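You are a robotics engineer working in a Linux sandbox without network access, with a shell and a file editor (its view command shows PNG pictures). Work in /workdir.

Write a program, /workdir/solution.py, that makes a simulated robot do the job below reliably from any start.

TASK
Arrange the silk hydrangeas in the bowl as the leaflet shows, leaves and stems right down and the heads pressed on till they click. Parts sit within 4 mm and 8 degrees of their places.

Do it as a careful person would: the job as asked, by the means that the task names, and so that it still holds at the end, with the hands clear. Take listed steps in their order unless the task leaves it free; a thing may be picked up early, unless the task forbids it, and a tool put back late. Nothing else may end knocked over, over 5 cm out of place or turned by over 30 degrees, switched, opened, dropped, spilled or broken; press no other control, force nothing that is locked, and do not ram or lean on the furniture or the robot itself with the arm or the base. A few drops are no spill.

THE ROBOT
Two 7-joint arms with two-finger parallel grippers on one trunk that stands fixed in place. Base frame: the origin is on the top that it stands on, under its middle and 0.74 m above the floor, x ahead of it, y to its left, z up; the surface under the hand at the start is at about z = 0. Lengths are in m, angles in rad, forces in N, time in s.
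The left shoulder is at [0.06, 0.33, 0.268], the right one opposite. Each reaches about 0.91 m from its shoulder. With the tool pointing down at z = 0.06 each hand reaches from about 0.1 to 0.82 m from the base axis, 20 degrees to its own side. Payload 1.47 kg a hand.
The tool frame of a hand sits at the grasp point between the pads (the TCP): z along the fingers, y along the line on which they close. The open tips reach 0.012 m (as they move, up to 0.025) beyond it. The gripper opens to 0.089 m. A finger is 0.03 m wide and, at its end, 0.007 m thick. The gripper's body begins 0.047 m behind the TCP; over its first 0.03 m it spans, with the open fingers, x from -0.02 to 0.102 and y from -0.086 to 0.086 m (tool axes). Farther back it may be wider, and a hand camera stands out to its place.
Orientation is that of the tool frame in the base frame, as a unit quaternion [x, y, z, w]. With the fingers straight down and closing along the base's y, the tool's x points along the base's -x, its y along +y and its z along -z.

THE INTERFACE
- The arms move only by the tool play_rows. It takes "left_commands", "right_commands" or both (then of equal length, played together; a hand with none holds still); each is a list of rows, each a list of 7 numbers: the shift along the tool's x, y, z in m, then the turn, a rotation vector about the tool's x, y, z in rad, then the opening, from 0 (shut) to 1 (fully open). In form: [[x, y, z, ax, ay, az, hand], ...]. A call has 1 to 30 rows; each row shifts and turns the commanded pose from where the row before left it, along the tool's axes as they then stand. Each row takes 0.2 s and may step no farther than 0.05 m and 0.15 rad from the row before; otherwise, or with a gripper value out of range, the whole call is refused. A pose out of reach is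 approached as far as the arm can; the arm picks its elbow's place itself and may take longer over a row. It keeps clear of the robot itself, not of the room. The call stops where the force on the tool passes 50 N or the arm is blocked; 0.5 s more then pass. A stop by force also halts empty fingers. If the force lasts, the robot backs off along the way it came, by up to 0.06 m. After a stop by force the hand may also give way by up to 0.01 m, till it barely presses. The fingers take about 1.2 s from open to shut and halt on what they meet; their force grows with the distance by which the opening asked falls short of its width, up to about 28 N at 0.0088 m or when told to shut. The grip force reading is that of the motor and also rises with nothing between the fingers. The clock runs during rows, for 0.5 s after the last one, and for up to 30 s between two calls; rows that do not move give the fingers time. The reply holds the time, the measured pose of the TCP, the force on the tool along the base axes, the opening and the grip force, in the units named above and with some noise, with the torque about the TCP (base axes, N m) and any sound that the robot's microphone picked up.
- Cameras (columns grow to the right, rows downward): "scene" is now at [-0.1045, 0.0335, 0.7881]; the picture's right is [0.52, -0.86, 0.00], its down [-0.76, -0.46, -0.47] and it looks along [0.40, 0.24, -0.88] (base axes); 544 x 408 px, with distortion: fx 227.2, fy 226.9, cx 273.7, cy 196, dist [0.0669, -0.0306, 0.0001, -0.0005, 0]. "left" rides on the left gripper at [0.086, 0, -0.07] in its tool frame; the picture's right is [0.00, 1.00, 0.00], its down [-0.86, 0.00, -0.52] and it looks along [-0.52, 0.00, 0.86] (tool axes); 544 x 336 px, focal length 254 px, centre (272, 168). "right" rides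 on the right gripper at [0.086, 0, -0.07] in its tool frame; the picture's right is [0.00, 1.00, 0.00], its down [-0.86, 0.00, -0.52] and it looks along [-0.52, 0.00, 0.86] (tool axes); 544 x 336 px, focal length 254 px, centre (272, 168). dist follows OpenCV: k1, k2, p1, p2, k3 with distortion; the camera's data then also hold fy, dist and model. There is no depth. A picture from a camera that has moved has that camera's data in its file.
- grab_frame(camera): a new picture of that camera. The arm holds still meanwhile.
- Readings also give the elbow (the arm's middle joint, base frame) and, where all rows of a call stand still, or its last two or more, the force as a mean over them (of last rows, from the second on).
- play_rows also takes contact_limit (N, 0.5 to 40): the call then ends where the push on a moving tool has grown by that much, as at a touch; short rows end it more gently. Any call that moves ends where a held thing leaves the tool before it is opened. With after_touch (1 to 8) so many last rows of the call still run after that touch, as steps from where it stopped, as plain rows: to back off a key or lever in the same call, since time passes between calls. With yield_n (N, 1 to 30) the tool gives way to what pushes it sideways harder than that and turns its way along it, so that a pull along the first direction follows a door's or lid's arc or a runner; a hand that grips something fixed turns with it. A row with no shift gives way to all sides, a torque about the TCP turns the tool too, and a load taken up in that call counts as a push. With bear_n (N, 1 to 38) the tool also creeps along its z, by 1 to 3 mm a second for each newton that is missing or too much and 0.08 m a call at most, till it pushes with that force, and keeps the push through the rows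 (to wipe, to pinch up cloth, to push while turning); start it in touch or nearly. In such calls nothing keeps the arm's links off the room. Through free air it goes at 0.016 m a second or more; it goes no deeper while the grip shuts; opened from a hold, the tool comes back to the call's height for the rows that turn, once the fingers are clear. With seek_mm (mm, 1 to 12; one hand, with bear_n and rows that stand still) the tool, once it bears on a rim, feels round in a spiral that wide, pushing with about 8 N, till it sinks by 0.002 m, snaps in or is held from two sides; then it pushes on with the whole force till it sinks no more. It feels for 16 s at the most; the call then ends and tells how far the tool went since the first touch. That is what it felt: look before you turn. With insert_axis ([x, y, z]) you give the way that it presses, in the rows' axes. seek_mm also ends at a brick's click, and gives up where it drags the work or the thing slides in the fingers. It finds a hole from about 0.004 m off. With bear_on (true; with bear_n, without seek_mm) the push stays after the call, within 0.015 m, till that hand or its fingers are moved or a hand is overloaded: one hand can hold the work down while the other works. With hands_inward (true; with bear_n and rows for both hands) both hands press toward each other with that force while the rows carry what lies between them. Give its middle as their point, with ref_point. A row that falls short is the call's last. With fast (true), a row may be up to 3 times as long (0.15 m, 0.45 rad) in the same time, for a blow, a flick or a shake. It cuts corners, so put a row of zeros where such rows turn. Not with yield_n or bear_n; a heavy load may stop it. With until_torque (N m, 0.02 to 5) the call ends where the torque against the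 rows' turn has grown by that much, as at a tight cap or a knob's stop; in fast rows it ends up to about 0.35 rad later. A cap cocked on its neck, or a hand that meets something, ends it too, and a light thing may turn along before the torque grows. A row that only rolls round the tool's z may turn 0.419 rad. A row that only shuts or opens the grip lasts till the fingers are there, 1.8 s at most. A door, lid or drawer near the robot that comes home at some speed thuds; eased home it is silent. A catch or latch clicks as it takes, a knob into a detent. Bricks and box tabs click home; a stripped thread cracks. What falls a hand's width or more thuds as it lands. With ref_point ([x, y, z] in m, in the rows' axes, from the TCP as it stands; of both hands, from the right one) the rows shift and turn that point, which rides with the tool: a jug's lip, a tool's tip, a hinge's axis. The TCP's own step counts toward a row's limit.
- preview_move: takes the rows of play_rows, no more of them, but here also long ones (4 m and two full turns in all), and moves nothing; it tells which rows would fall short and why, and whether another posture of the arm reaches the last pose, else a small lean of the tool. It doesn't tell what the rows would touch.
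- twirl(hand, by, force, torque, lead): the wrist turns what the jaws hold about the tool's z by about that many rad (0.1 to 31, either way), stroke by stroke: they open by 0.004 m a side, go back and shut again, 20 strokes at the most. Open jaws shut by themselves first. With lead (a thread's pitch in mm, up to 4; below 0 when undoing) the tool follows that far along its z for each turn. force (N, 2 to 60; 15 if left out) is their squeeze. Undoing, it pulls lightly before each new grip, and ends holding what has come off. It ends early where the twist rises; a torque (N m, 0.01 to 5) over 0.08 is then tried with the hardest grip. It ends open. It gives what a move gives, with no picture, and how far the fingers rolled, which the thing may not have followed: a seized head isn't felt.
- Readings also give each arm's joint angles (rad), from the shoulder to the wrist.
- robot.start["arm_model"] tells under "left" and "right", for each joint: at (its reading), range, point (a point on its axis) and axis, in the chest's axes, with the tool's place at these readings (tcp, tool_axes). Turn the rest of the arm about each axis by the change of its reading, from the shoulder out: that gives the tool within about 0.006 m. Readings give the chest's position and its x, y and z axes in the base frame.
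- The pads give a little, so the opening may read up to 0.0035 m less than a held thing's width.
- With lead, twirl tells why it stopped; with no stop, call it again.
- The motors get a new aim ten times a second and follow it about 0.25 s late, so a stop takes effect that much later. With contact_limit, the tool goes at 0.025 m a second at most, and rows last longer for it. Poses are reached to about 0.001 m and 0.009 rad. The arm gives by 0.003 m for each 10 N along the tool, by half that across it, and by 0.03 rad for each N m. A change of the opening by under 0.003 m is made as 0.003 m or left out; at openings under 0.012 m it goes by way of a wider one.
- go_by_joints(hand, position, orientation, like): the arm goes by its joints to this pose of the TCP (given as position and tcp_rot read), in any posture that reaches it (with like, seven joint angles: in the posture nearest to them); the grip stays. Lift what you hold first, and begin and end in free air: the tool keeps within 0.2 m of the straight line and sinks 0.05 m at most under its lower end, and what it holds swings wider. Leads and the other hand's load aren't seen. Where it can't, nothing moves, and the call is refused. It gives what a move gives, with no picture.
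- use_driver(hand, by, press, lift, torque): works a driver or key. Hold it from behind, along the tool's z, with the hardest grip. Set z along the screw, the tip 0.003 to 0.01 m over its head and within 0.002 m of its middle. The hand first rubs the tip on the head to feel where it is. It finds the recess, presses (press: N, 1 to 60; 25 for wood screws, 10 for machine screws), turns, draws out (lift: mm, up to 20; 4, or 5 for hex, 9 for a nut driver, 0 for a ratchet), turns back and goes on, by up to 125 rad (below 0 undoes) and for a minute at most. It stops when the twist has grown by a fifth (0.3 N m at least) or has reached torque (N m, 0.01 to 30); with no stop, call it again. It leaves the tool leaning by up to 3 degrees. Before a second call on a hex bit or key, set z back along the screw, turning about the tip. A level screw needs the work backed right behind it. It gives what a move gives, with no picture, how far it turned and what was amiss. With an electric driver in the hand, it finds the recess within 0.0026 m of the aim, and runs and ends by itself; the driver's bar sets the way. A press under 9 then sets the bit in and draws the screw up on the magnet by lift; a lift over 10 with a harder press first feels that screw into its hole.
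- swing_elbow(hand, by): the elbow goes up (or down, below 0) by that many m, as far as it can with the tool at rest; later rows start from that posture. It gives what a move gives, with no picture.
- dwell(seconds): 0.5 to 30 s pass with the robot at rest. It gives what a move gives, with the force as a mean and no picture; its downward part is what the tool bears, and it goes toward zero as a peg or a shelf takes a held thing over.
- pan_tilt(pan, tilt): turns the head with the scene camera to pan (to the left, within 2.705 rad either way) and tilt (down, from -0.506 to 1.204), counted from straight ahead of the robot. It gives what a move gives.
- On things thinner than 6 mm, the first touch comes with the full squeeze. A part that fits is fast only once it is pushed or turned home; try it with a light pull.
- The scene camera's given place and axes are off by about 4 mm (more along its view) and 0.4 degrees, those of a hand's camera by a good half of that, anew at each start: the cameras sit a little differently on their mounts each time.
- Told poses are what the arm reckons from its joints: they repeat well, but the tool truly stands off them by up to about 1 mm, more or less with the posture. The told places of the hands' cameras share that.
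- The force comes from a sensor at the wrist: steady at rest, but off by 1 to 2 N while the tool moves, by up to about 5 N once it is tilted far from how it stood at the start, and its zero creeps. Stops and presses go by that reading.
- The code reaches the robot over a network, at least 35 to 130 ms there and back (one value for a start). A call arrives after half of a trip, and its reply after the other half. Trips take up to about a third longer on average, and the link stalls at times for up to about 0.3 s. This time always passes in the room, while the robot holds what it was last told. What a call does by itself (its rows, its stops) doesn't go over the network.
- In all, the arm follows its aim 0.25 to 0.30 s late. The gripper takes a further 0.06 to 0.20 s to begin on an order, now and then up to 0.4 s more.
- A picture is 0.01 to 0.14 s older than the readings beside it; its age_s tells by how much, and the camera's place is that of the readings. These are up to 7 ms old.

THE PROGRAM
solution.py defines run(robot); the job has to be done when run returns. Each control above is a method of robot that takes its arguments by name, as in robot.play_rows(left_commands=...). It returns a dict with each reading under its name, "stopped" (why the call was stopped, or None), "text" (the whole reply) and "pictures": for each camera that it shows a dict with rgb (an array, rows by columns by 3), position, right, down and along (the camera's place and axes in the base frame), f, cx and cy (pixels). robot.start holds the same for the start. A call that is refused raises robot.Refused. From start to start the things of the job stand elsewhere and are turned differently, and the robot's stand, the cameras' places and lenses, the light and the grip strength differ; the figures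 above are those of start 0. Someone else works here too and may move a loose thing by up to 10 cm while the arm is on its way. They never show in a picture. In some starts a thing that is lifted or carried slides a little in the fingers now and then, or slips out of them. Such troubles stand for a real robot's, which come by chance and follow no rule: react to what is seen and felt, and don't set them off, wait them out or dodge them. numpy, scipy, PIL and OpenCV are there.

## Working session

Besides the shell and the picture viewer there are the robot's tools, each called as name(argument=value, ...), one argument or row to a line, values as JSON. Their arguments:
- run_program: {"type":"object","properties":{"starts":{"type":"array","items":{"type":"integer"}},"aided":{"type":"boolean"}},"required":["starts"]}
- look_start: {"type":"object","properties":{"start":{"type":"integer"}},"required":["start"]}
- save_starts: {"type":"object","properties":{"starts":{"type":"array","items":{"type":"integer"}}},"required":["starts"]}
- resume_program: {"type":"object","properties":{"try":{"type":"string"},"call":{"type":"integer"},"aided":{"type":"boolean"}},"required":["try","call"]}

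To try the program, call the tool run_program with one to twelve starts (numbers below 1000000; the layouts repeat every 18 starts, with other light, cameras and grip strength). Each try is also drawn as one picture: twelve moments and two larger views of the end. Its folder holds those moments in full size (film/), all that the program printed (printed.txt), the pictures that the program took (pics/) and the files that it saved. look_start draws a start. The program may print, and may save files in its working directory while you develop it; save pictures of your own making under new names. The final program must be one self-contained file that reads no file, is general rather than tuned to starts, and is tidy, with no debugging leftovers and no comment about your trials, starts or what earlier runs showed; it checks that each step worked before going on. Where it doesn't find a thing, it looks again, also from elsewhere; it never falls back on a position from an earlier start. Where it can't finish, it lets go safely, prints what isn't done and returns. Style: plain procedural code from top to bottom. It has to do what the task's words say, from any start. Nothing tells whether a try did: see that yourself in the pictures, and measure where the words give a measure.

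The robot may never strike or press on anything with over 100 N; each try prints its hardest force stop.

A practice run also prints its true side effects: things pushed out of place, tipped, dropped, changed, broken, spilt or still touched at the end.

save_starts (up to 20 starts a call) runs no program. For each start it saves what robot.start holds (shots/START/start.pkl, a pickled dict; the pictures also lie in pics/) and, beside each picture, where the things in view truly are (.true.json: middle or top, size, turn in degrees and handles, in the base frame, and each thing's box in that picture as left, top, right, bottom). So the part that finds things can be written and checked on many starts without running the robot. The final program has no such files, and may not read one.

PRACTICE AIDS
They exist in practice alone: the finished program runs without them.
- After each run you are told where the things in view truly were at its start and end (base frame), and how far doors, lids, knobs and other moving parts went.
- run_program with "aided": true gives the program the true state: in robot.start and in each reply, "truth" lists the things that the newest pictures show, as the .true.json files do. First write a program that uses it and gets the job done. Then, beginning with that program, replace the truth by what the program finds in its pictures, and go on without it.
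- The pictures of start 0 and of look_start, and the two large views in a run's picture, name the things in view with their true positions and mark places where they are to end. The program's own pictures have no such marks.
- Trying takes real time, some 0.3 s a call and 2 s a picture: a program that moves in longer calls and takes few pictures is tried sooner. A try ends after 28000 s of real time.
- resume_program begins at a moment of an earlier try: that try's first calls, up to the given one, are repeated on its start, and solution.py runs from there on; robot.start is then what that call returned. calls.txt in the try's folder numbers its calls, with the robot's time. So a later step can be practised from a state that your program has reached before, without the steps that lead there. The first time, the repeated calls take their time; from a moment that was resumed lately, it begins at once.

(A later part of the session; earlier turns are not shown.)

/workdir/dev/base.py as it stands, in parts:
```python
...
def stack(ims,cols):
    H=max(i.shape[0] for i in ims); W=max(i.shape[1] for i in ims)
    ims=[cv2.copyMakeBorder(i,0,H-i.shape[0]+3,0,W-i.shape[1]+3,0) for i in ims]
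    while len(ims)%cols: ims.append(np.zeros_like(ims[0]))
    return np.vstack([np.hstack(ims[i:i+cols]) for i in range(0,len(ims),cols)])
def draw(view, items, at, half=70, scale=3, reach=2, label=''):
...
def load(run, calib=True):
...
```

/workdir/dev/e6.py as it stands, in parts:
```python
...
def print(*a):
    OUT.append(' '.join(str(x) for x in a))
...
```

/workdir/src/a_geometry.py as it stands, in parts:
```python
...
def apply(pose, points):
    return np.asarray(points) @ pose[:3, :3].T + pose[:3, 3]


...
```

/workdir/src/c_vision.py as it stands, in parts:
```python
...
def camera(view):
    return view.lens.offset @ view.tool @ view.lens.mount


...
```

```bash
cd /workdir; cat dev/base.py dev/t8.py dev/lib1.py dev/kin0.py dev/e5.py
```

```text
import pickle, sys, time, glob
for f in sorted(glob.glob('/workdir/src/[a-d]_*.py')): exec(compile(open(f).read(), f, 'exec'))
np.set_printoptions(precision=1, suppress=True, linewidth=170)
def stack(ims,cols):
    H=max(i.shape[0] for i in ims); W=max(i.shape[1] for i in ims)
    ims=[cv2.copyMakeBorder(i,0,H-i.shape[0]+3,0,W-i.shape[1]+3,0) for i in ims]
    while len(ims)%cols: ims.append(np.zeros_like(ims[0]))
    return np.vstack([np.hstack(ims[i:i+cols]) for i in range(0,len(ims),cols)])
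def draw(view, items, at, half=70, scale=3, reach=2, label=''):
    c=project(view,np.array(at)); M=np.array([[-scale,0,scale*(c[0]+half)],[0,-scale,scale*(c[1]+half)]],float)
    im=cv2.warpAffine(view.rgb[...,::-1].copy(),M,(int(2*half*scale),)*2,flags=cv2.INTER_CUBIC)
    for shape,pose in items:
        pts,out,pix,found=find_edges(view,colour_map(view,shape.colour),shape.edges,pose,reach)
        for a,b,f in zip(project(view,apply(pose,pts)),pix,found):
            a=M@np.r_[a,1]; b=M@np.r_[b,1]
            cv2.circle(im,tuple(np.round(a).astype(int)),1,(0,255,255) if f and np.hypot(*(a-b))<1.2*scale else (0,0,255),-1)
    cv2.putText(im,label,(2,14),0,0.5,(255,255,0))
    return im
def load(run, calib=True):
    L=pickle.load(open(f'/workdir/runs/{run}/log.pkl','rb'))
    lens={h:Record(mount=MOUNT,offset=np.eye(4),cast=np.zeros(2)) for h in ('left','right')}
    L=[l for l in L if l['cam']!='scene']
    for l in L: l['view']=make_view(dict(l['read'],pictures={l['cam']:l['pic']}),l['cam'],lens[l['cam']])
    V=[l['view'] for l in L if l['tag']=='bowl']
    bowl,m=find_foam(V[:2])
    for v in (V[0],V[-1]): balance_colours(v,bowl)
    bowl=turn_to_holes(V,bowl)
    bowl,s=calibrate(V,bowl)
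    return L,lens,bowl,(m,s)
exec(open('dev/base.py').read())
ims=[]; D=[]; leaf=leaf_shape()
for run in ['007_start%d'%s for s in (22,23,24,25,26,27,28,29,30,31,33)]:
    L,lens,bowl,q=load(run); LL=[l for l in L if l['tag']=='loose']
    for k in range(0,len(LL),4):
        V=[l['view'] for l in LL[k:k+4]]; c=apply(camera(V[0]),(0,0,0.2))
        t=time.time(); vol=carve(V,'green',bowl,c); t1=time.time(); F=find_parts(V,vol,leaf,6)
        T=[t for t in LL[k]['truth'] if t['name']=='hydrangea leaf']
        print(run,'%.1f %.1f'%(t1-t,time.time()-t1),end=' ')
        for f in F:
            m=apply(f.pose,(0.045,0,0.0225)); t=min(T,key=lambda t:np.linalg.norm(m-t['centre']))
            print('| %.2f %.0fmm %.0f/%d'%(f.support,np.linalg.norm(m-t['centre'])*1000,angle_between(f.pose[:3,2],(0,0,1)),t['tilt']),end=' ')
        print()
        f=min(F,key=lambda f:np.linalg.norm(apply(f.pose,(0.045,0,0.0225))-c)); D.append((V,f.pose,min(T,key=lambda t:np.linalg.norm(c-t['centre']))))
        if run[-2:] in ('25','26','30'): ims+=[draw(v,[(leaf,f.pose) for f in F],c,78,3) for v in V]
pickle.dump(D,open('dev/loose.pkl','wb'))
cv2.imwrite('dev/v.png',stack(ims,4))
import numpy as np, cv2, time, pickle
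from scipy.spatial.transform import Rotation as Rot
np.set_printoptions(precision=1, suppress=True, linewidth=200)
DOWN = np.array([[-1., 0, 0], [0, 1, 0], [0, 0, -1]])
CAM_AT = np.array([0.086, 0, -0.07])
S = {}
LOG = []
WALL = {}
def rz(a): return Rot.from_euler('z', a, degrees=True).as_matrix()
def ry(a): return Rot.from_euler('y', a, degrees=True).as_matrix()
def rx(a): return Rot.from_euler('x', a, degrees=True).as_matrix()
def pose(h):
    r = S['r']
    return np.array(r[h + '_position']), Rot.from_quat(r[h + '_tcp_rot']).as_matrix()
def begin(robot):
    S['robot'] = robot; S['r'] = robot.start
    S['grip'] = {h: 1.0 for h in ('left', 'right')}
    S['yaw'] = {'left': 0., 'right': 0.}
    S['cmd'] = {h: pose(h) for h in ('left', 'right')}
def rows_to(p0, R0, p1, R1, g, step=0.045, turn=0.14, spin=0.):
    Rs = rz(spin) @ R0
    rv = Rot.from_matrix(Rs.T @ R1).as_rotvec()
    n = int(max(1, np.ceil(np.linalg.norm(p1 - p0) / step), np.ceil((np.linalg.norm(rv) + abs(np.radians(spin))) / turn)))
    rows = []; R = R0
    for i in range(1, n + 1):
        Rn = rz(spin * i / n) @ R0 @ Rot.from_rotvec(rv * i / n).as_matrix()
        rows.append([*(R.T @ (p1 - p0) / n), *Rot.from_matrix(R.T @ Rn).as_rotvec(), g])
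        R = Rn
    return [[float(v) for v in r] for r in rows]
def play(h, rows, **kw):
    for i in range(0, len(rows), 30):
        t0 = time.time(); s0 = S['r']['t']
        r = S['robot'].play_rows(**{h + '_commands': rows[i:i + 30]}, **kw)
        w = WALL.setdefault(' '.join(kw) or 'plain', np.zeros(3)); w += [1, time.time() - t0, r['t'] - s0]
        S['r'] = r
        extra = [l[:150] for l in r['text'].split('\n') if not l.startswith(('t:', 'left', 'right', 'chest', 'head pan')) and 'as much as was asked' not in l]
        if extra: print('   TEXT', extra)
        if r['stopped']: break
    return r
def path(h, pts, **kw):
    rows = []; p0, R0 = S['cmd'][h]
    for w in pts:
        p = np.array(w['p'], float); yaw = w.get('yaw', S['yaw'][h])
        R = rz(yaw) @ ry(-w.get('tilt', 0)) @ rx(w.get('roll', 0)) @ DOWN
        S['grip'][h] = w.get('g', S['grip'][h])
        rows += rows_to(p0, R0, p, R, S['grip'][h], w.get('step', 0.048), 0.145, yaw - S['yaw'][h])
        p0, R0, S['yaw'][h] = p, R, yaw
    r = play(h, rows, **kw)
    S['cmd'][h] = (p0, R0)
    return r
def err(h):
    p, R = pose(h); q, Q = S['cmd'][h]
    return (p - q) * 1000
def snap(c, tag=''):
    t0 = time.time()
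    r = S['robot'].grab_frame(camera=c)
    w = WALL.setdefault('pic', np.zeros(3)); w += [1, time.time() - t0, 0]
    LOG.append(dict(cam=c, tag=tag, pic=r['pictures'][c], truth=r.get('truth'), read={k: v for k, v in S['r'].items() if k not in ('pictures', 'truth', 'text')}))
    return r
def save():
    pickle.dump(LOG, open('log.pkl', 'wb'))
def view(h, at, dist, yaw, pitch, tag='', via=()):
    tilt = 58.9 - pitch
    R = rz(yaw) @ ry(-tilt) @ DOWN
    along = R @ np.array([-0.5165, 0, 0.8563])
    path(h, list(via) + [dict(p=np.array(at) - dist * along - R @ CAM_AT, yaw=yaw, tilt=tilt)])
    return snap(h, tag)
import pickle, numpy as np
from scipy.spatial.transform import Rotation as Rot
from scipy.optimize import least_squares
np.set_printoptions(precision=2, suppress=True, linewidth=160)
d=pickle.load(open('shots/0/start.pkl','rb'))
DOWN = np.array([[-1., 0, 0], [0, 1, 0], [0, 0, -1]])
def rz(a): return Rot.from_euler('z', a, degrees=True).as_matrix()
def fk(h,q):
    m=d['arm_model'][h]; R=np.eye(3); t=np.zeros(3); pts=[]
    Rs=Rot.from_rotvec(np.array(m['axis'])*(np.array(q)-m['at'])[:,None]).as_matrix()
    for p,Rj in zip(np.array(m['point']),Rs):
        pts.append(R@p+t); t=t+R@(p-Rj@p); R=R@Rj
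    c=np.array([0,0,0.268])
    return R@m['tcp']+t+c, R@np.array(m['tool_axes']).T, np.array(pts)+c
def ik(h,p,R,q0):
    m=d['arm_model'][h]; lo,hi=np.array(m['range']).T
    def f(q):
        a,B,_=fk(h,q)
        return np.r_[(a-p)*100,Rot.from_matrix(B@R.T).as_rotvec()*20,0.1*q[2],0.1*q[4]]
    s=least_squares(f,np.clip(q0,lo+.06,hi-.06),bounds=(lo+0.05,hi-0.05))
    return s.x,np.linalg.norm(s.fun[:6])
if __name__=='__main__':
  for h in('left','right'):
    for k in range(6):
        th=-30-60*k
        p=np.r_[np.array([0.297,0.287])+0.072*np.array([np.cos(np.radians(th)),np.sin(np.radians(th))]),0.12]
        best=[]
        for j7 in(-2,0,2):
          for j3 in (0.1,-1,1):
            q,e=ik(h,p,rz(th)@DOWN,np.array([0,-.5,j3,2.5,0,1,j7]) if h=='left' else np.array([1.2,.8,j3,1,0,1,j7])); best.append((e+0.01*abs(q[2]),e,tuple(q)))
        _,e,q=min(best); print(h,th,p,round(e,3),np.array(q),fk(h,q)[2][3])
  for z in (0.12,0.15,0.2,0.25):
    for r in (0.17,0.18,0.2,0.22,0.24):
        q,e=ik('left',np.array([0.06+r,0.33,z]),rz(-180)@DOWN,np.array([0,-.5,0.0,2.5,0,1,0])); print(z,r,round(e,3),q)
import builtins
OUT = []
def print(*a):
    OUT.append(' '.join(str(x) for x in a))
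KNOWN = []
def track(r):
    for t in r.get('truth') or []:
        if 'yaw' not in t: continue
        if any(k in t['name'] for k in ('bowl', 'board', 'leaflet')):
            key = (t['name'], tuple(t['centre']))
            if key not in KNOWN:
                KNOWN.append(key); print('  SEEN', r.get('t'), key, t['yaw'])

def rel(h, name, tag):
    r = S['r']; p, R = pose(h); track(r)
    T = [t for t in r['truth'] if name in t['name'] and t['name'] != 'leaflet']
    t = min(T, key=lambda t: np.linalg.norm(t['centre'] - p))
    print('  %s %.1f z %.4f rel' % (tag, r['t'], p[2]), R.T @ (t['centre'] - p) * 1000, 'tilt', t['tilt'], 'c', t['centre'], 'op', r[h + '_opening'], r[h + '_grip_force'], 'F', r[h + '_force'], 'err', err(h))
    return R.T @ (t['centre'] - p), t

def resync(h, g):
    play(h, [[0, 0, 0, 0, 0, 0, g]])
    S['cmd'][h] = pose(h); S['grip'][h] = g

def one(h, name, src, g, dst, yaw, depth, force, tilt=0, yaw0=-180):
    print(name, src * 1000)
    path(h, [dict(p=(*src[:2], 0.21), yaw=yaw0, g=g), dict(p=src + np.array([0, 0, 0.05]), tilt=tilt)])
    snap(h, name + ' pre')
    path(h, [dict(p=src, step=0.02, tilt=tilt), dict(p=src, g=0, tilt=tilt)])
    a, t = rel(h, name, 'shut')
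    r = path(h, [dict(p=src + np.array([0, 0, 0.03]), step=0.015, tilt=tilt), dict(p=(*src[:2], 0.21))])
    b, t = rel(h, name, 'up')
    if not r['stopped']:
        r = path(h, [dict(p=(*dst[:2], 0.21), yaw=yaw), dict(p=dst)])
    snap(h, name + ' over')
    b, t = rel(h, name, 'over')
    if np.linalg.norm(a - b) > 0.0025 or r['stopped']: print('  SLIP', (b - a) * 1000, r['stopped'])
    if r['stopped']:
        resync(h, g)
        S['yaw'][h] = yaw
        p, R = pose(h); y = np.degrees(np.arctan2(-R[1, 0], -R[0, 0])); S['yaw'][h] = y - 360 if y > -20 else y
        path(h, [dict(p=(p[0], p[1], 0.22))]); snap(h, 'lost'); snap('scene', 'lost'); rel(h, name, 'lost')
        return False
    n = int(depth / 0.004)
    play(h, [[0, 0, depth / n, 0, 0, 0, 0]] * n, contact_limit=force)
    b, t = rel(h, name, 'in')
    play(h, [[0, 0, 0, 0, 0, 0, g]] + [[0, 0, -0.03, 0, 0, 0, g]] * 2)
    resync(h, g)
    rel(h, name, 'free')
    p, R = pose(h); S['cmd'][h] = (p, R)
    path(h, [dict(p=(p[0], p[1], 0.21))])
    return True

def ring(r, a, z): return np.array([0.297 + r * np.cos(np.radians(a)), 0.2875 + r * np.sin(np.radians(a)), z])

def job(robot):
    begin(robot)
    B = (0.297, 0.2875, 0.074)
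    path('left', [dict(p=(0.35, 0.58, 0.28), yaw=-40)])
    view('right', (0.37, -0.05, 0.02), 0.34, -90, 80, 'survey')
    leaves = [t for t in snap('scene', 'survey')['truth'] if t['name'] == 'hydrangea leaf']
    view('right', B, 0.2, -30, 70, 'bowl'); view('right', B, 0.17, -120, 59, 'bowl'); view('right', B, 0.22, -210, 59, 'bowl')
    view('right', (0.37, -0.05, 0.02), 0.3, -180, 70, 'survey', via=[dict(p=(0.35, 0.1, 0.25))])
    for t in leaves:
        if t['tilt'] != 4:
            for yaw in (-270, -180, -90, 0):
                view('right', t['centre'], 0.2, yaw, 55, 'loose')
            path('right', [dict(p=(0.35, -0.1, 0.25), yaw=0)])
    path('right', [dict(p=(0.3, -0.36, 0.3))])
    view('left', (0.32, 0.583, 0.05), 0.26, -40, 80, 'heads')
    view('left', B, 0.2, -60, 70, 'bowl'); view('left', B, 0.17, -150, 59, 'bowl'); view('left', B, 0.18, -260, 50, 'bowl')
    h = 'left'
    path(h, [dict(p=(0.3, 0.25, 0.22))])
    racked = [t for t in leaves if t['tilt'] == 4]
    for t, a in zip(racked, (-210, -150, -270, -330, -90, -30)):
        one(h, 'leaf', np.array([t['centre'][0] + 0.046, t['centre'][1], 0.074]), 0.3, ring(0.0717 - 0.002, a, 0.136), a, 0.032, 10, tilt=-3.5)
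    ok = {}
    one(h, 'stem', np.array([0.402, 0.098, 0.118]), 0.3, ring(0, 0, 0.18), -180, 0.04, 6)
    for x, a in zip((0.372, 0.342, 0.312, 0.282, 0.252, 0.222), (180, 120, 240, 60, 300, 0)):
        ok[a] = one(h, 'stem', np.array([x, 0.098, 0.082]), 0.3, ring(0.06, a, 0.144), {180: -180, 120: -240, 240: -120, 60: -120, 300: -240, 0: -180}[a], 0.04, 6)
    for (x, y), a in zip([(0.322, 0.503), (0.322, 0.663), (0.242, 0.663), (0.402, 0.583), (0.242, 0.503), (0.242, 0.583)], (180, 60, 300, 0, 120, 240)):
        one(h, 'head', np.array([x, y, 0.066]), 0.75, ring(0.06, a, 0.163), {180: -180, 120: -150, 240: -210, 60: -210, 300: -150, 0: -90}[a], 0.028, 22, yaw0=-135)
    one(h, 'head', np.array([0.322, 0.583, 0.066]), 0.75, ring(0, 0, 0.199), -180, 0.028, 22, yaw0=-135)
    view('left', B, 0.3, -180, 70, 'end')

def run(robot):
    try: job(robot)
    except Exception as e:
        import traceback; print(traceback.format_exc())
    print(WALL)
    open('out.txt', 'w').write('\n'.join(OUT))
    save()
```

View /workdir/start0/pics/000_scene.png

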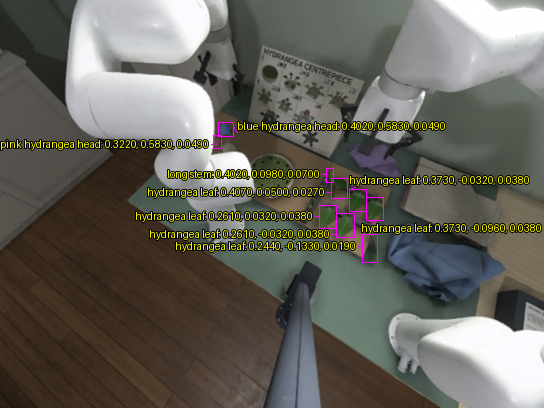

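```bash
cd /workdir; ls runs/007_start26 runs/007_start26/film | head -50; cat dev/e6.py; cat dev/mv.py; ls shots/0 shots/0/pics; python3 -c "
import pickle
d=pickle.load(open('shots/0/start.pkl','rb'))
print(d.keys()); print(d['text'][:1500]); print(d['arm_model']['left'])"
```

```text
runs/007_start26:
calls.txt
film
film.png
log.pkl
out.txt
pics
printed.txt
solution.py

runs/007_start26/film:
00_0s.png
01_18s.png
02_40s.png
03_67s.png
04_91s.png
05_108s.png
06_144s.png
07_170s.png
08_212s.png
09_264s.png
10_311s.png
11_376s.png
import builtins
OUT = []
def print(*a):
    OUT.append(' '.join(str(x) for x in a))
def settle(tag):
    print(tag, 'err0', err('left'), 'rot', np.degrees(Rot.from_matrix(S['cmd']['left'][1].T @ pose('left')[1]).as_rotvec()))
    for i in range(3):
        S['r'] = S['robot'].dwell(seconds=0.5)
        print('    ', S['r']['t'], err('left'), np.degrees(Rot.from_matrix(S['cmd']['left'][1].T @ pose('left')[1]).as_rotvec()))
def both(tag):
    snap('right', tag); snap('left', tag)
def job(robot):
    import os
    print(os.getpid(), os.cpu_count(), os.getcwd())
    t0 = time.process_time(); w0 = time.time(); a = np.random.rand(2000000); [np.sort(a) for i in range(20)]; print('cpu', time.process_time() - t0, time.time() - w0)
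    begin(robot); h = 'left'
    B = (0.297, 0.2875, 0.074)
    path('left', [dict(p=(0.35, 0.58, 0.28), yaw=-40)])
    view('right', B, 0.22, -30, 70, 'bowl'); view('right', B, 0.22, -120, 59, 'bowl'); view('right', B, 0.22, -240, 50, 'bowl')
    path('right', [dict(p=(0.36, -0.25, 0.25), yaw=-270)])
    view('right', (0.36, -0.08, 0.2), 0.26, -270, 0, 'empty')
    view('left', B, 0.2, -60, 70, 'bowl'); view('left', B, 0.17, -150, 59, 'bowl'); view('left', B, 0.18, -260, 50, 'bowl')
    for yaw, g in ((-90, 1), (-90, 0.75), (-90, 0.3), (-90, 0.12), (-180, 0.12)):
        path(h, [dict(p=(0.36, -0.04, 0.15), yaw=yaw, g=g)] + [dict(p=(0.36, -0.04, 0.15))] * 4); snap('right', 'grip')
    def pick(src, g, tilt, yaw):
        path(h, [dict(p=(*src[:2], 0.21), yaw=yaw, g=g), dict(p=src + np.array([0, 0, 0.05]), tilt=tilt)])
        settle('pre')
        path(h, [dict(p=src, step=0.02, tilt=tilt), dict(p=src, g=0, tilt=tilt)])
        path(h, [dict(p=src + np.array([0, 0, 0.03]), step=0.015, tilt=tilt), dict(p=(*src[:2], 0.21))])
    def put(dst, yaw, depth, force, g, tag):
        path(h, [dict(p=(*dst[:2], 0.21), yaw=yaw), dict(p=dst)])
        settle('over'); both(tag + ' over')
        for d in ((0.0005, 0, 0), (-0.0005, 0.0005, 0), (0, -0.0005, 0)):
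            path(h, [dict(p=S['cmd'][h][0] + d)]); print('  step', d, err(h))
        n = int(depth / 0.004)
        for k in range(2):
            r = play(h, [[0, 0, depth / n, 0, 0, 0, 0]] * (n // 2), contact_limit=force); print('  down', err(h), r['stopped'])
            if r['stopped']: break
        play(h, [[0, 0, 0, 0, 0, 0, g]] + [[0, 0, -0.03, 0, 0, 0, g]] * 2)
        play(h, [[0, 0, 0, 0, 0, 0, g]]); S['cmd'][h] = pose(h); S['grip'][h] = g
        both(tag + ' done')
        p = pose(h)[0]; path(h, [dict(p=(p[0], p[1], 0.21))])
    def ring(r, a, z): return np.array([0.297 + r * np.cos(np.radians(a)), 0.2875 + r * np.sin(np.radians(a)), z])
    pick(np.array([0.419, 0.032, 0.074]), 0.3, -3.5, -180)
    for yaw in (-180, -90, -10):
        path(h, [dict(p=(0.36, -0.08, 0.21), yaw=yaw)]); settle('station'); both('leaf held')
    put(ring(0.0697, -30, 0.136), -30, 0.032, 10, 0.3, 'leaf')
    view('right', (0.33, 0.1, 0.18), 0.26, -270, 10, 'empty')
    pick(np.array([0.372, 0.098, 0.082]), 0.3, 0, -180)
    path(h, [dict(p=(0.33, 0.08, 0.21))]); both('stem held')
    put(ring(0.06, 240, 0.144), -120, 0.04, 6, 0.3, 'stem')
    view('right', (0.3, 0.28, 0.17), 0.26, -270, 10, 'empty')
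    pick(np.array([0.322, 0.503, 0.066]), 0.75, 0, -135)
    path(h, [dict(p=(0.3, 0.26, 0.21), yaw=-180)]); both('head held')
    put(ring(0.06, 240, 0.163), -210, 0.032, 22, 0.75, 'head')
def run(robot):
    try: job(robot)
    except Exception as e:
        import traceback; print(traceback.format_exc())
    print(WALL)
    open('out.txt', 'w').write('\n'.join(OUT))
    save()
import sys, cv2, numpy as np
# usage: mv.py out scale cols rot files...
out, sc, cols, rot = sys.argv[1], float(sys.argv[2]), int(sys.argv[3]), int(sys.argv[4])
ims=[]
for f in sys.argv[5:]:
    im=cv2.imread(f)
    if rot: im=im[::-1,::-1].copy()
    im=cv2.resize(im,None,fx=sc,fy=sc,interpolation=cv2.INTER_CUBIC)
    cv2.putText(im,f.split('/')[-1][:-4],(5,18),0,0.6,(0,255,255),2)
    ims.append(im)
H=max(i.shape[0] for i in ims); W=max(i.shape[1] for i in ims)
ims=[cv2.copyMakeBorder(i,0,H-i.shape[0],0,W-i.shape[1],0) for i in ims]
while len(ims)%cols: ims.append(np.zeros_like(ims[0]))
cv2.imwrite(out,np.vstack([np.hstack(ims[i:i+cols]) for i in range(0,len(ims),cols)]))
shots/0:
pics
start.pkl

shots/0/pics:
000_left.json
000_left.png
000_left.true.json
000_right.json
000_right.png
000_right.true.json
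000_scene.json
000_scene.png
000_scene.true.json
dict_keys(['stopped', 'text', 't', 'left_position', 'left_tcp_rot', 'left_force', 'left_wrist_torque', 'left_opening', 'left_grip_force', 'left_joint angles', 'left_elbow', 'right_position', 'right_tcp_rot', 'right_force', 'right_wrist_torque', 'right_opening', 'right_grip_force', 'right_joint angles', 'right_elbow', 'chest position', 'chest axes', 'head pan, tilt', 'pictures', 'arm_model'])
t: 0.0
left_position: [0.3986, 0.522, 0.2851]
left_tcp_rot: [0.0, 1.0, 0.0, 0.0]
left_force: [0.0, 0.0, 0.0]
left_wrist_torque: [0.0, 0.0, 0.0]
left_opening: 0.0888
left_grip_force: 0.0
left_joint angles: [-0.745, -0.307, 0.201, 2.182, 0.063, 1.26, 2.569]
left_elbow: [0.0379, 0.2961, 0.5628]
right_position: [0.3195, 0.0291, 0.3721]
right_tcp_rot: [0.001, 1.0, 0.0, 0.0]
right_force: [0.0, 0.0, 0.0]
right_wrist_torque: [0.0, 0.0, 0.0]
right_opening: 0.0888
right_grip_force: 0.1
right_joint angles: [0.827, -0.11, 0.11, 1.749, 0.012, 1.504, -2.206]
right_elbow: [0.069, -0.3119, 0.5651]
chest position: [-0.0002, -0.0001, 0.2679]
chest axes: [[1.0, 0.0, 0.0], [0.0, 1.0, 0.0], [0.0, 0.0, 1.0]]
head pan, tilt: [0.543, 1.084]
{'at': [-0.74543, -0.30665, 0.20124, 2.18236, 0.06336, 1.261, 2.56825], 'range': [[-3.05433, 3.05433], [-2.02458, 2.05949], [-3.05433, 3.05433], [-0.05236, 3.15905], [-3.05433, 3.05433], [-1.65806, 3.10669], [-3.05433, 3.05433]], 'point': [[0.06, 0.33, 0.0], [0.06, 0.33, 0.0], [-0.005, 0.27, 0.2794], [0.0382, 0.2956, 0.2949], [0.3348, 0.481, 0.264], [0.3348, 0.481, 0.264], [0.3986, 0.5222, 0.167]], 'axis': [[0.0, 0.0, -1.0], [-0.6783, 0.7348, 0.0], [0.2218, 0.2048, -0.9534], [-0.5246, 0.8492, 0.0603], [-0.8003, -0.5161, 0.3051], [-0.5419, 0.8404, 0.0001], [0.0003, 0.0001, 1.0]], 'slides': [False, False, False, False, False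, False, False], 'tcp': [0.3986, 0.5222, 0.0172], 'tool_axes': [[-1.0, 0.0006, 0.0003], [0.0006, 1.0, -0.0001], [-0.0003, -0.0001, -1.0]]}
```

```bash
cd /workdir; cat > dev/t9.py <<'EOF'
exec(open('dev/base.py').read())
ims=[]
for run in ['007_start%d'%s for s in (25,26,27,30)]:
    L,lens,bowl,q=load(run); LL=[l for l in L if l['tag']=='loose']
    for k in range(0,len(LL),4):
        V=[l['view'] for l in LL[k:k+4]]; c=apply(camera(V[0]),(0,0,0.2))
        ims+=[draw(v,[],c,100,2,label=run) for v in V]
cv2.imwrite('dev/v.png',stack(ims,4))
EOF
python3 dev/t9.py
```

```text
(no output)
```

View /workdir/dev/v.png

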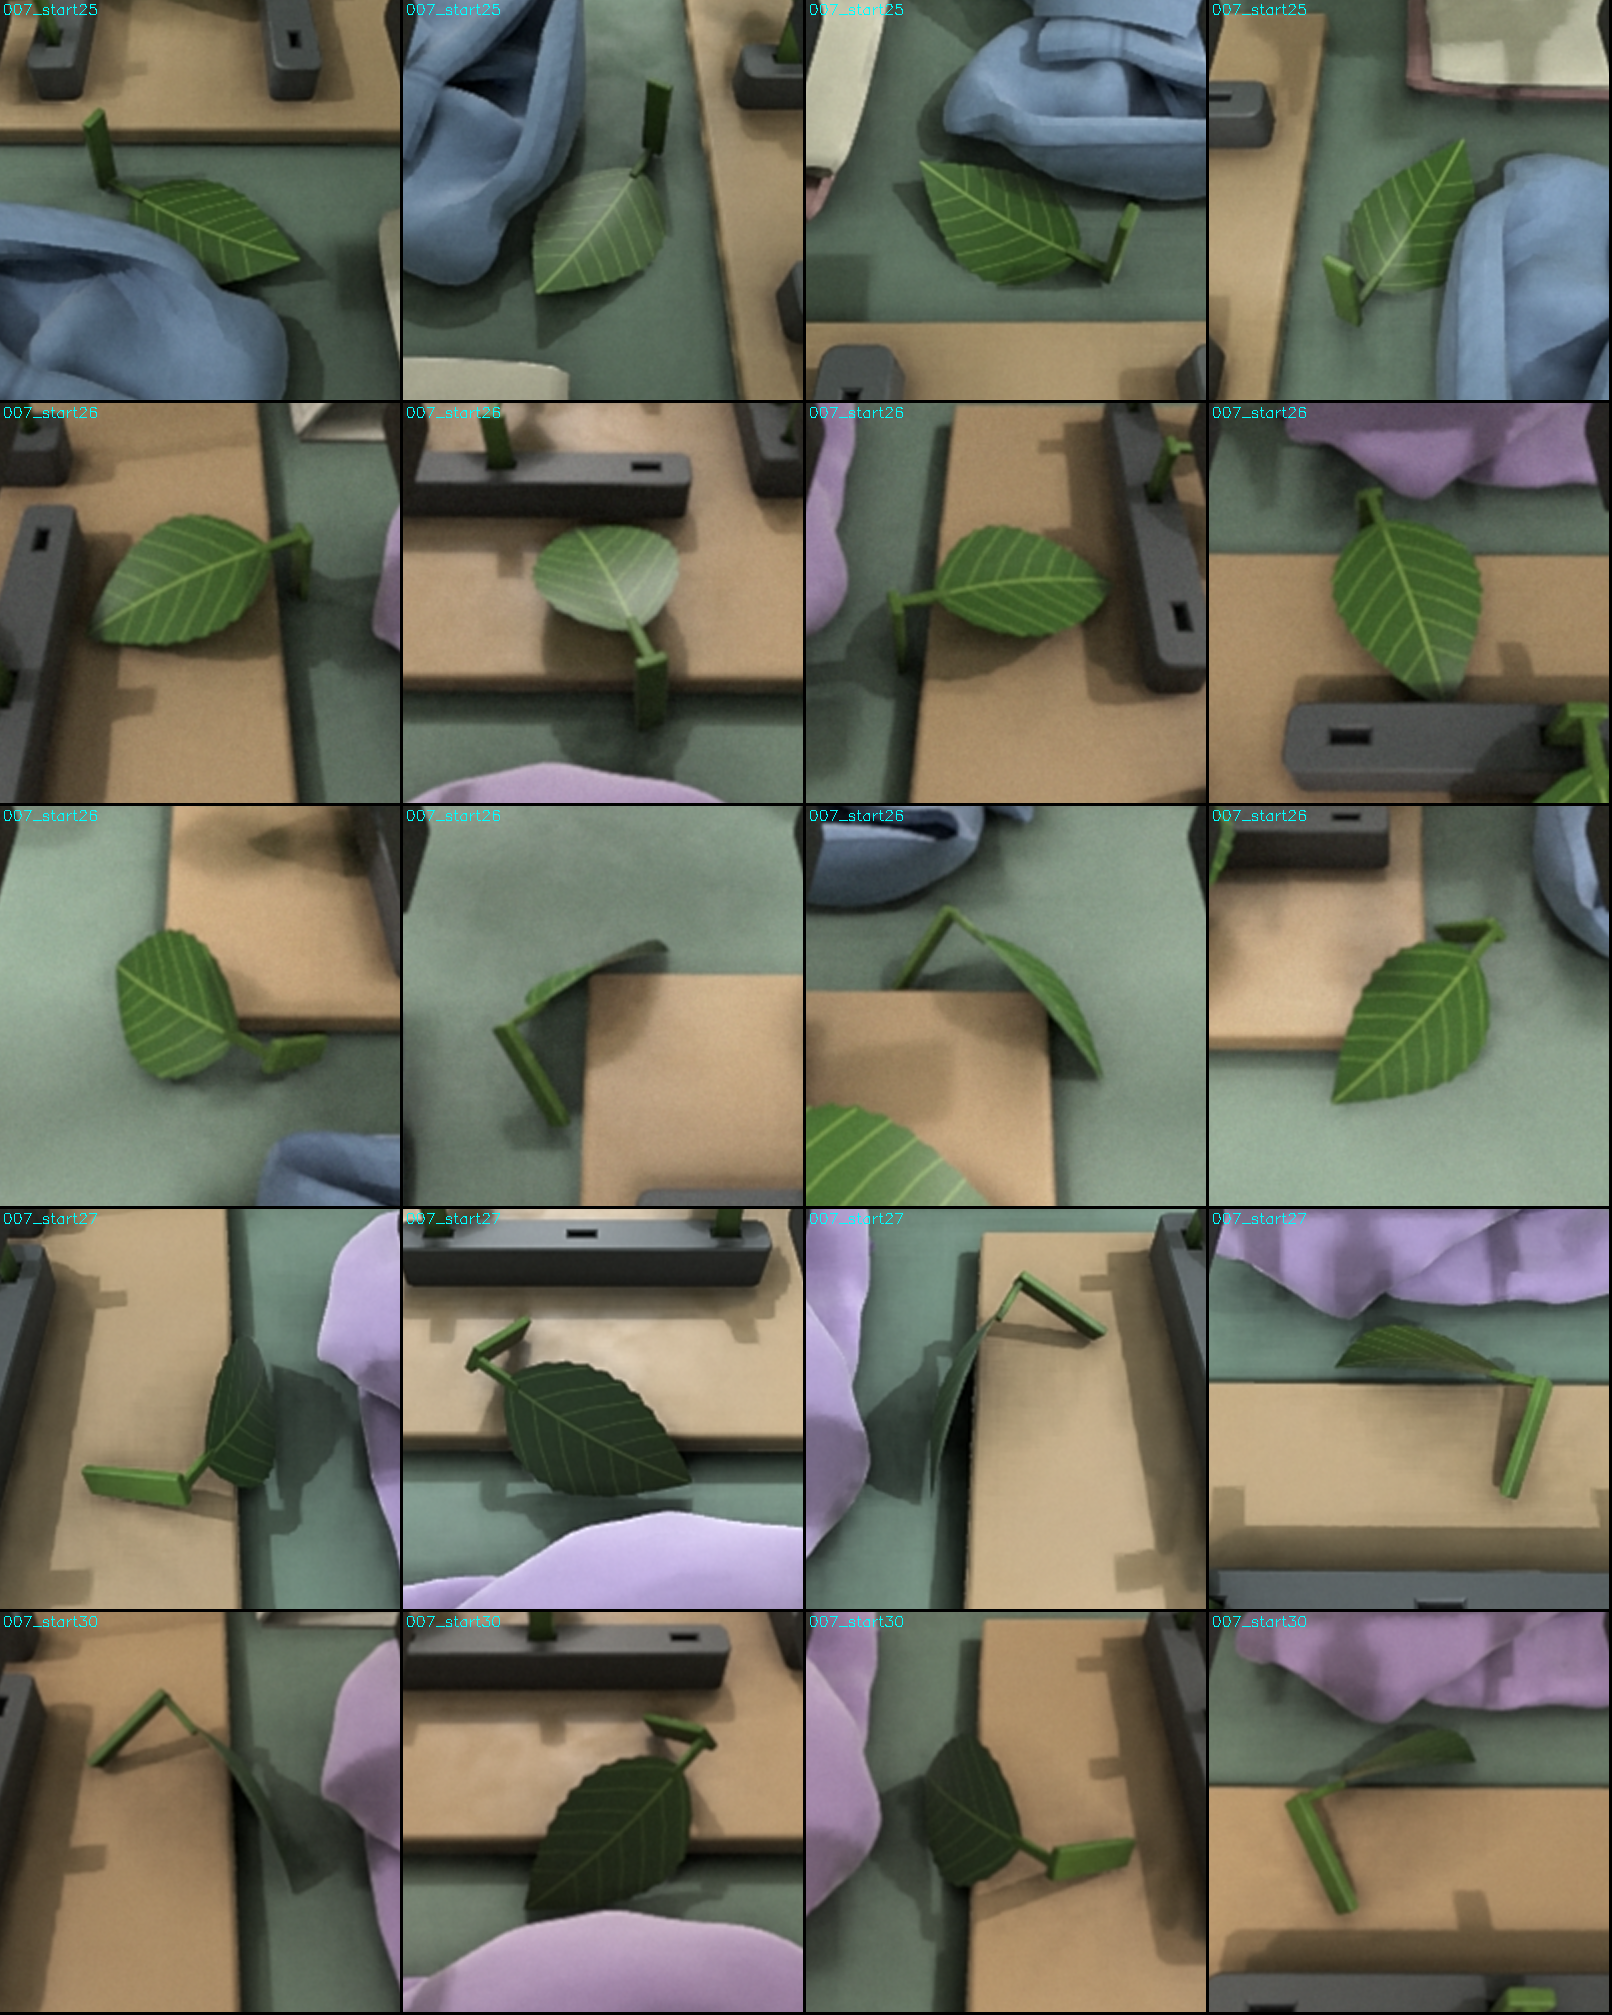

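```bash
cd /workdir; python3 - <<'EOF'
import re
s=open('dev/t8.py').read()
s=s.replace("        f=min(F,","        if not F: continue\n        f=min(F,")
open('dev/t8.py','w').write(s)
EOF
python3 dev/t8.py
```

```text
007_start22 0.1 0.4 | 0.68 3mm 17/16 
007_start23 0.1 0.5 | 0.69 4mm 9/8 | 0.37 6mm 7/4 
007_start24 0.1 1.0 | 0.72 3mm 26/25 | 0.40 5mm 22/16 | 0.71 4mm 26/25 | 0.63 5mm 27/25 | 0.60 5mm 26/25 
007_start24 0.1 1.0 | 0.70 3mm 18/16 | 0.64 3mm 27/25 | 0.37 7mm 22/16 | 0.45 4mm 9/4 | 0.40 6mm 29/25 
007_start25 0.1 0.5 | 0.51 4mm 177/179 
007_start26 0.1 0.7 | 0.65 4mm 10/8 | 0.45 6mm 7/4 | 0.57 5mm 10/8 | 0.37 7mm 10/8 | 0.49 6mm 12/8 | 0.57 5mm 11/8 
007_start26 0.1 0.3 
007_start27 0.1 0.5 | 0.59 4mm 64/62 | 0.46 6mm 7/4 
007_start28 0.1 0.5 | 0.67 4mm 18/16 | 0.62 5mm 8/4 
007_start29 0.1 0.8 | 0.69 4mm 10/8 | 0.51 5mm 9/4 | 0.61 5mm 10/8 | 0.57 5mm 11/8 | 0.66 4mm 10/8 | 0.48 5mm 9/8 
007_start30 0.1 0.4 | 0.43 6mm 6/4 | 0.55 5mm 58/57 
007_start31 0.1 0.5 | 0.72 4mm 18/16 | 0.52 5mm 6/4 
007_start33 0.1 0.5 | 0.61 5mm 38/38 | 0.39 89mm 1/4 
```

```bash
cd /workdir; cat > dev/t9.py <<'EOF'
exec(open('dev/base.py').read())
ims=[]
for run in ['008_start1']:
    L,lens,bowl,q=load(run)
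    for l in L:
        if 'held' in l['tag']:
            r=l['read']; c=np.array(r['left_position'])+(0,0,-0.04)
            ims.append(draw(l['view'],[],c,100 if l['cam']=='right' else 130,2 if l['cam']=='right' else 2*100/130,label=l['tag']+' '+l['cam']))
cv2.imwrite('dev/v.png',stack(ims,4))
EOF
python3 dev/t9.py
```

```text
(no output)
```

View /workdir/dev/v.png

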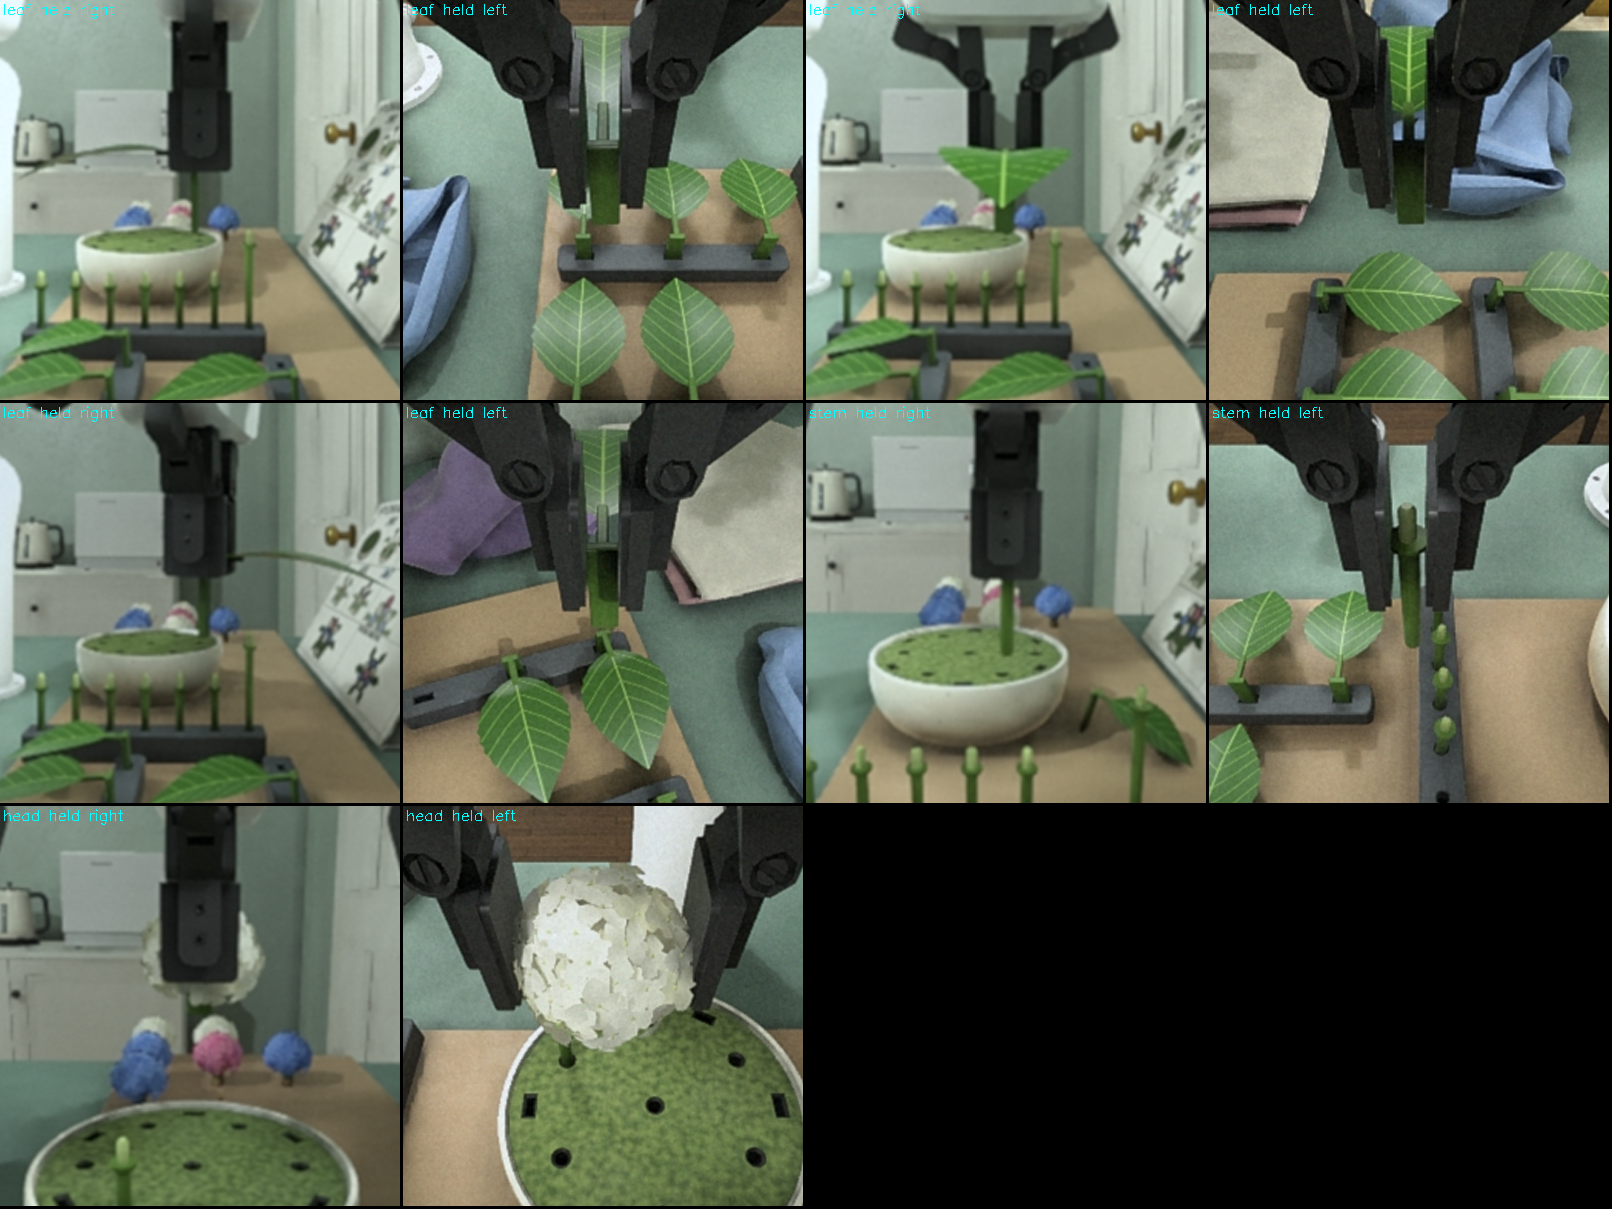

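```bash
cd /workdir; head -60 runs/008_start1/out.txt | cut -c1-200
```

```text
2147 2 /workdir/runs/008_start1
cpu 0.48045569800000004 0.6543540954589844
pre err0 [ 0.4 -0.1  0.4] rot [ 0.1 -0.1 -0.3]
     48.3 [-0.1 -0.3 -0.1] [ 0.1 -0.1 -0.2]
     49.4 [ 0.  -0.1 -0.3] [ 0.1 -0.1 -0.2]
     50.5 [ 0.  -0.1 -0.3] [ 0.1 -0.1 -0.2]
station err0 [0.6 0.2 0.1] rot [ 0.1  0.1 -0.3]
     56.8 [0.3 0.4 0.1] [ 0.1  0.1 -0.2]
     57.9 [0.3 0.4 0.1] [ 0.1  0.1 -0.2]
     58.9 [0.3 0.4 0.1] [ 0.1  0.1 -0.2]
station err0 [ 0.3  0.4 -0.5] rot [ 0.2  0.  -0.2]
     63.0 [ 0.3  0.4 -0.5] [0.2 0.  0.2]
     64.1 [ 0.2  0.4 -0.5] [0.2 0.  0.2]
     65.1 [ 0.3  0.4 -0.5] [0.2 0.  0.2]
station err0 [ 0.  -0.3  0. ] rot [ 0.1 -0.   8.1]
     69.6 [ 0.2  0.2 -0.3] [0.  0.1 7.9]
     70.7 [ 0.2  0.1 -0.3] [0.  0.1 7.9]
     71.8 [ 0.2  0.2 -0.3] [0.  0.1 7.9]
over err0 [46.7 -2.2 -0.3] rot [-0.1  0.   7.9]
     75.4 [46.7 -3.   0. ] [0.  0.1 7.9]
     76.5 [46.7 -2.9  0. ] [0.  0.1 7.9]
     77.5 [46.7 -2.9  0. ] [0.  0.1 7.9]
  step (0.0005, 0, 0) [46.2 -2.9  0. ]
  step (-0.0005, 0.0005, 0) [46.7 -3.4  0. ]
  step (0, -0.0005, 0) [46.7 -2.9  0. ]
  down [ 46.1  -3.2 -16.8] None
  down [ 46.7  -2.3 -32.2] None
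pre err0 [ 0.3 -0.7  0.6] rot [ 0.  -0.1 -0.1]
     94.4 [ 0.2 -0.5  0.1] [-0.1 -0.1 -0.2]
     95.5 [ 0.2 -0.6  0.1] [-0.1 -0.1 -0.2]
     96.5 [ 0.2 -0.6  0.1] [-0.1 -0.1 -0.2]
over err0 [-0.6  0.4 -0.5] rot [ 0.1  0.1 -0.1]
     105.2 [-0.5  0.2 -0.3] [ 0.1  0.1 -0. ]
     106.3 [-0.5  0.3 -0.3] [ 0.1  0.1 -0. ]
     107.4 [-0.5  0.3 -0.3] [ 0.1  0.1 -0. ]
  step (0.0005, 0, 0) [ 0.5 -0.2 -0.2]
  step (-0.0005, 0.0005, 0) [-0.4 -0.5 -0.2]
  step (0, -0.0005, 0) [-0.4 -0.  -0.2]
  down [  0.4  -0.3 -19.8] None
  down [  0.2  -0.3 -32.7] stopped in row 5 (left hand): the force on the tool changed by as much as was asked; the commanded pose now lies on the row's line, as far along as the tool got
pre err0 [-0.2 -0.1  0.7] rot [ 0.3 -0.1 -0.2]
     121.5 [-0.1 -0.6  0.6] [ 0.3  0.1 -0.2]
     122.5 [-0.1 -0.6  0.6] [ 0.3  0.1 -0.2]
     123.6 [-0.1 -0.6  0.6] [ 0.3  0.1 -0.2]
over err0 [-0.1  0.3  0.1] rot [ 0.1 -0.1 -0.2]
     133.2 [0.2 0.3 0.1] [ 0.1 -0.1 -0.3]
     134.3 [0.2 0.3 0. ] [ 0.1 -0.1 -0.3]
     135.4 [0.2 0.3 0.1] [ 0.1 -0.1 -0.3]
  step (0.0005, 0, 0) [-0.3  0.3  0. ]
  step (-0.0005, 0.0005, 0) [ 0.2 -0.2  0.1]
  step (0, -0.0005, 0) [0.2 0.3 0.1]
  down [  0.8  -0.1 -15.6] None
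   TEXT ['heard: snap']
  down [  0.9  -0.8 -17.3] stopped in row 4 (left hand): the force on the tool changed by as much as was asked; the commanded pose now lies on the row's line, as far along as the tool got
{'plain': array([ 51. , 165.8, 106.5]), 'pic': array([36. , 32.7,  0. ]), 'contact_limit': array([ 6. , 26.2,  8.9])}
```

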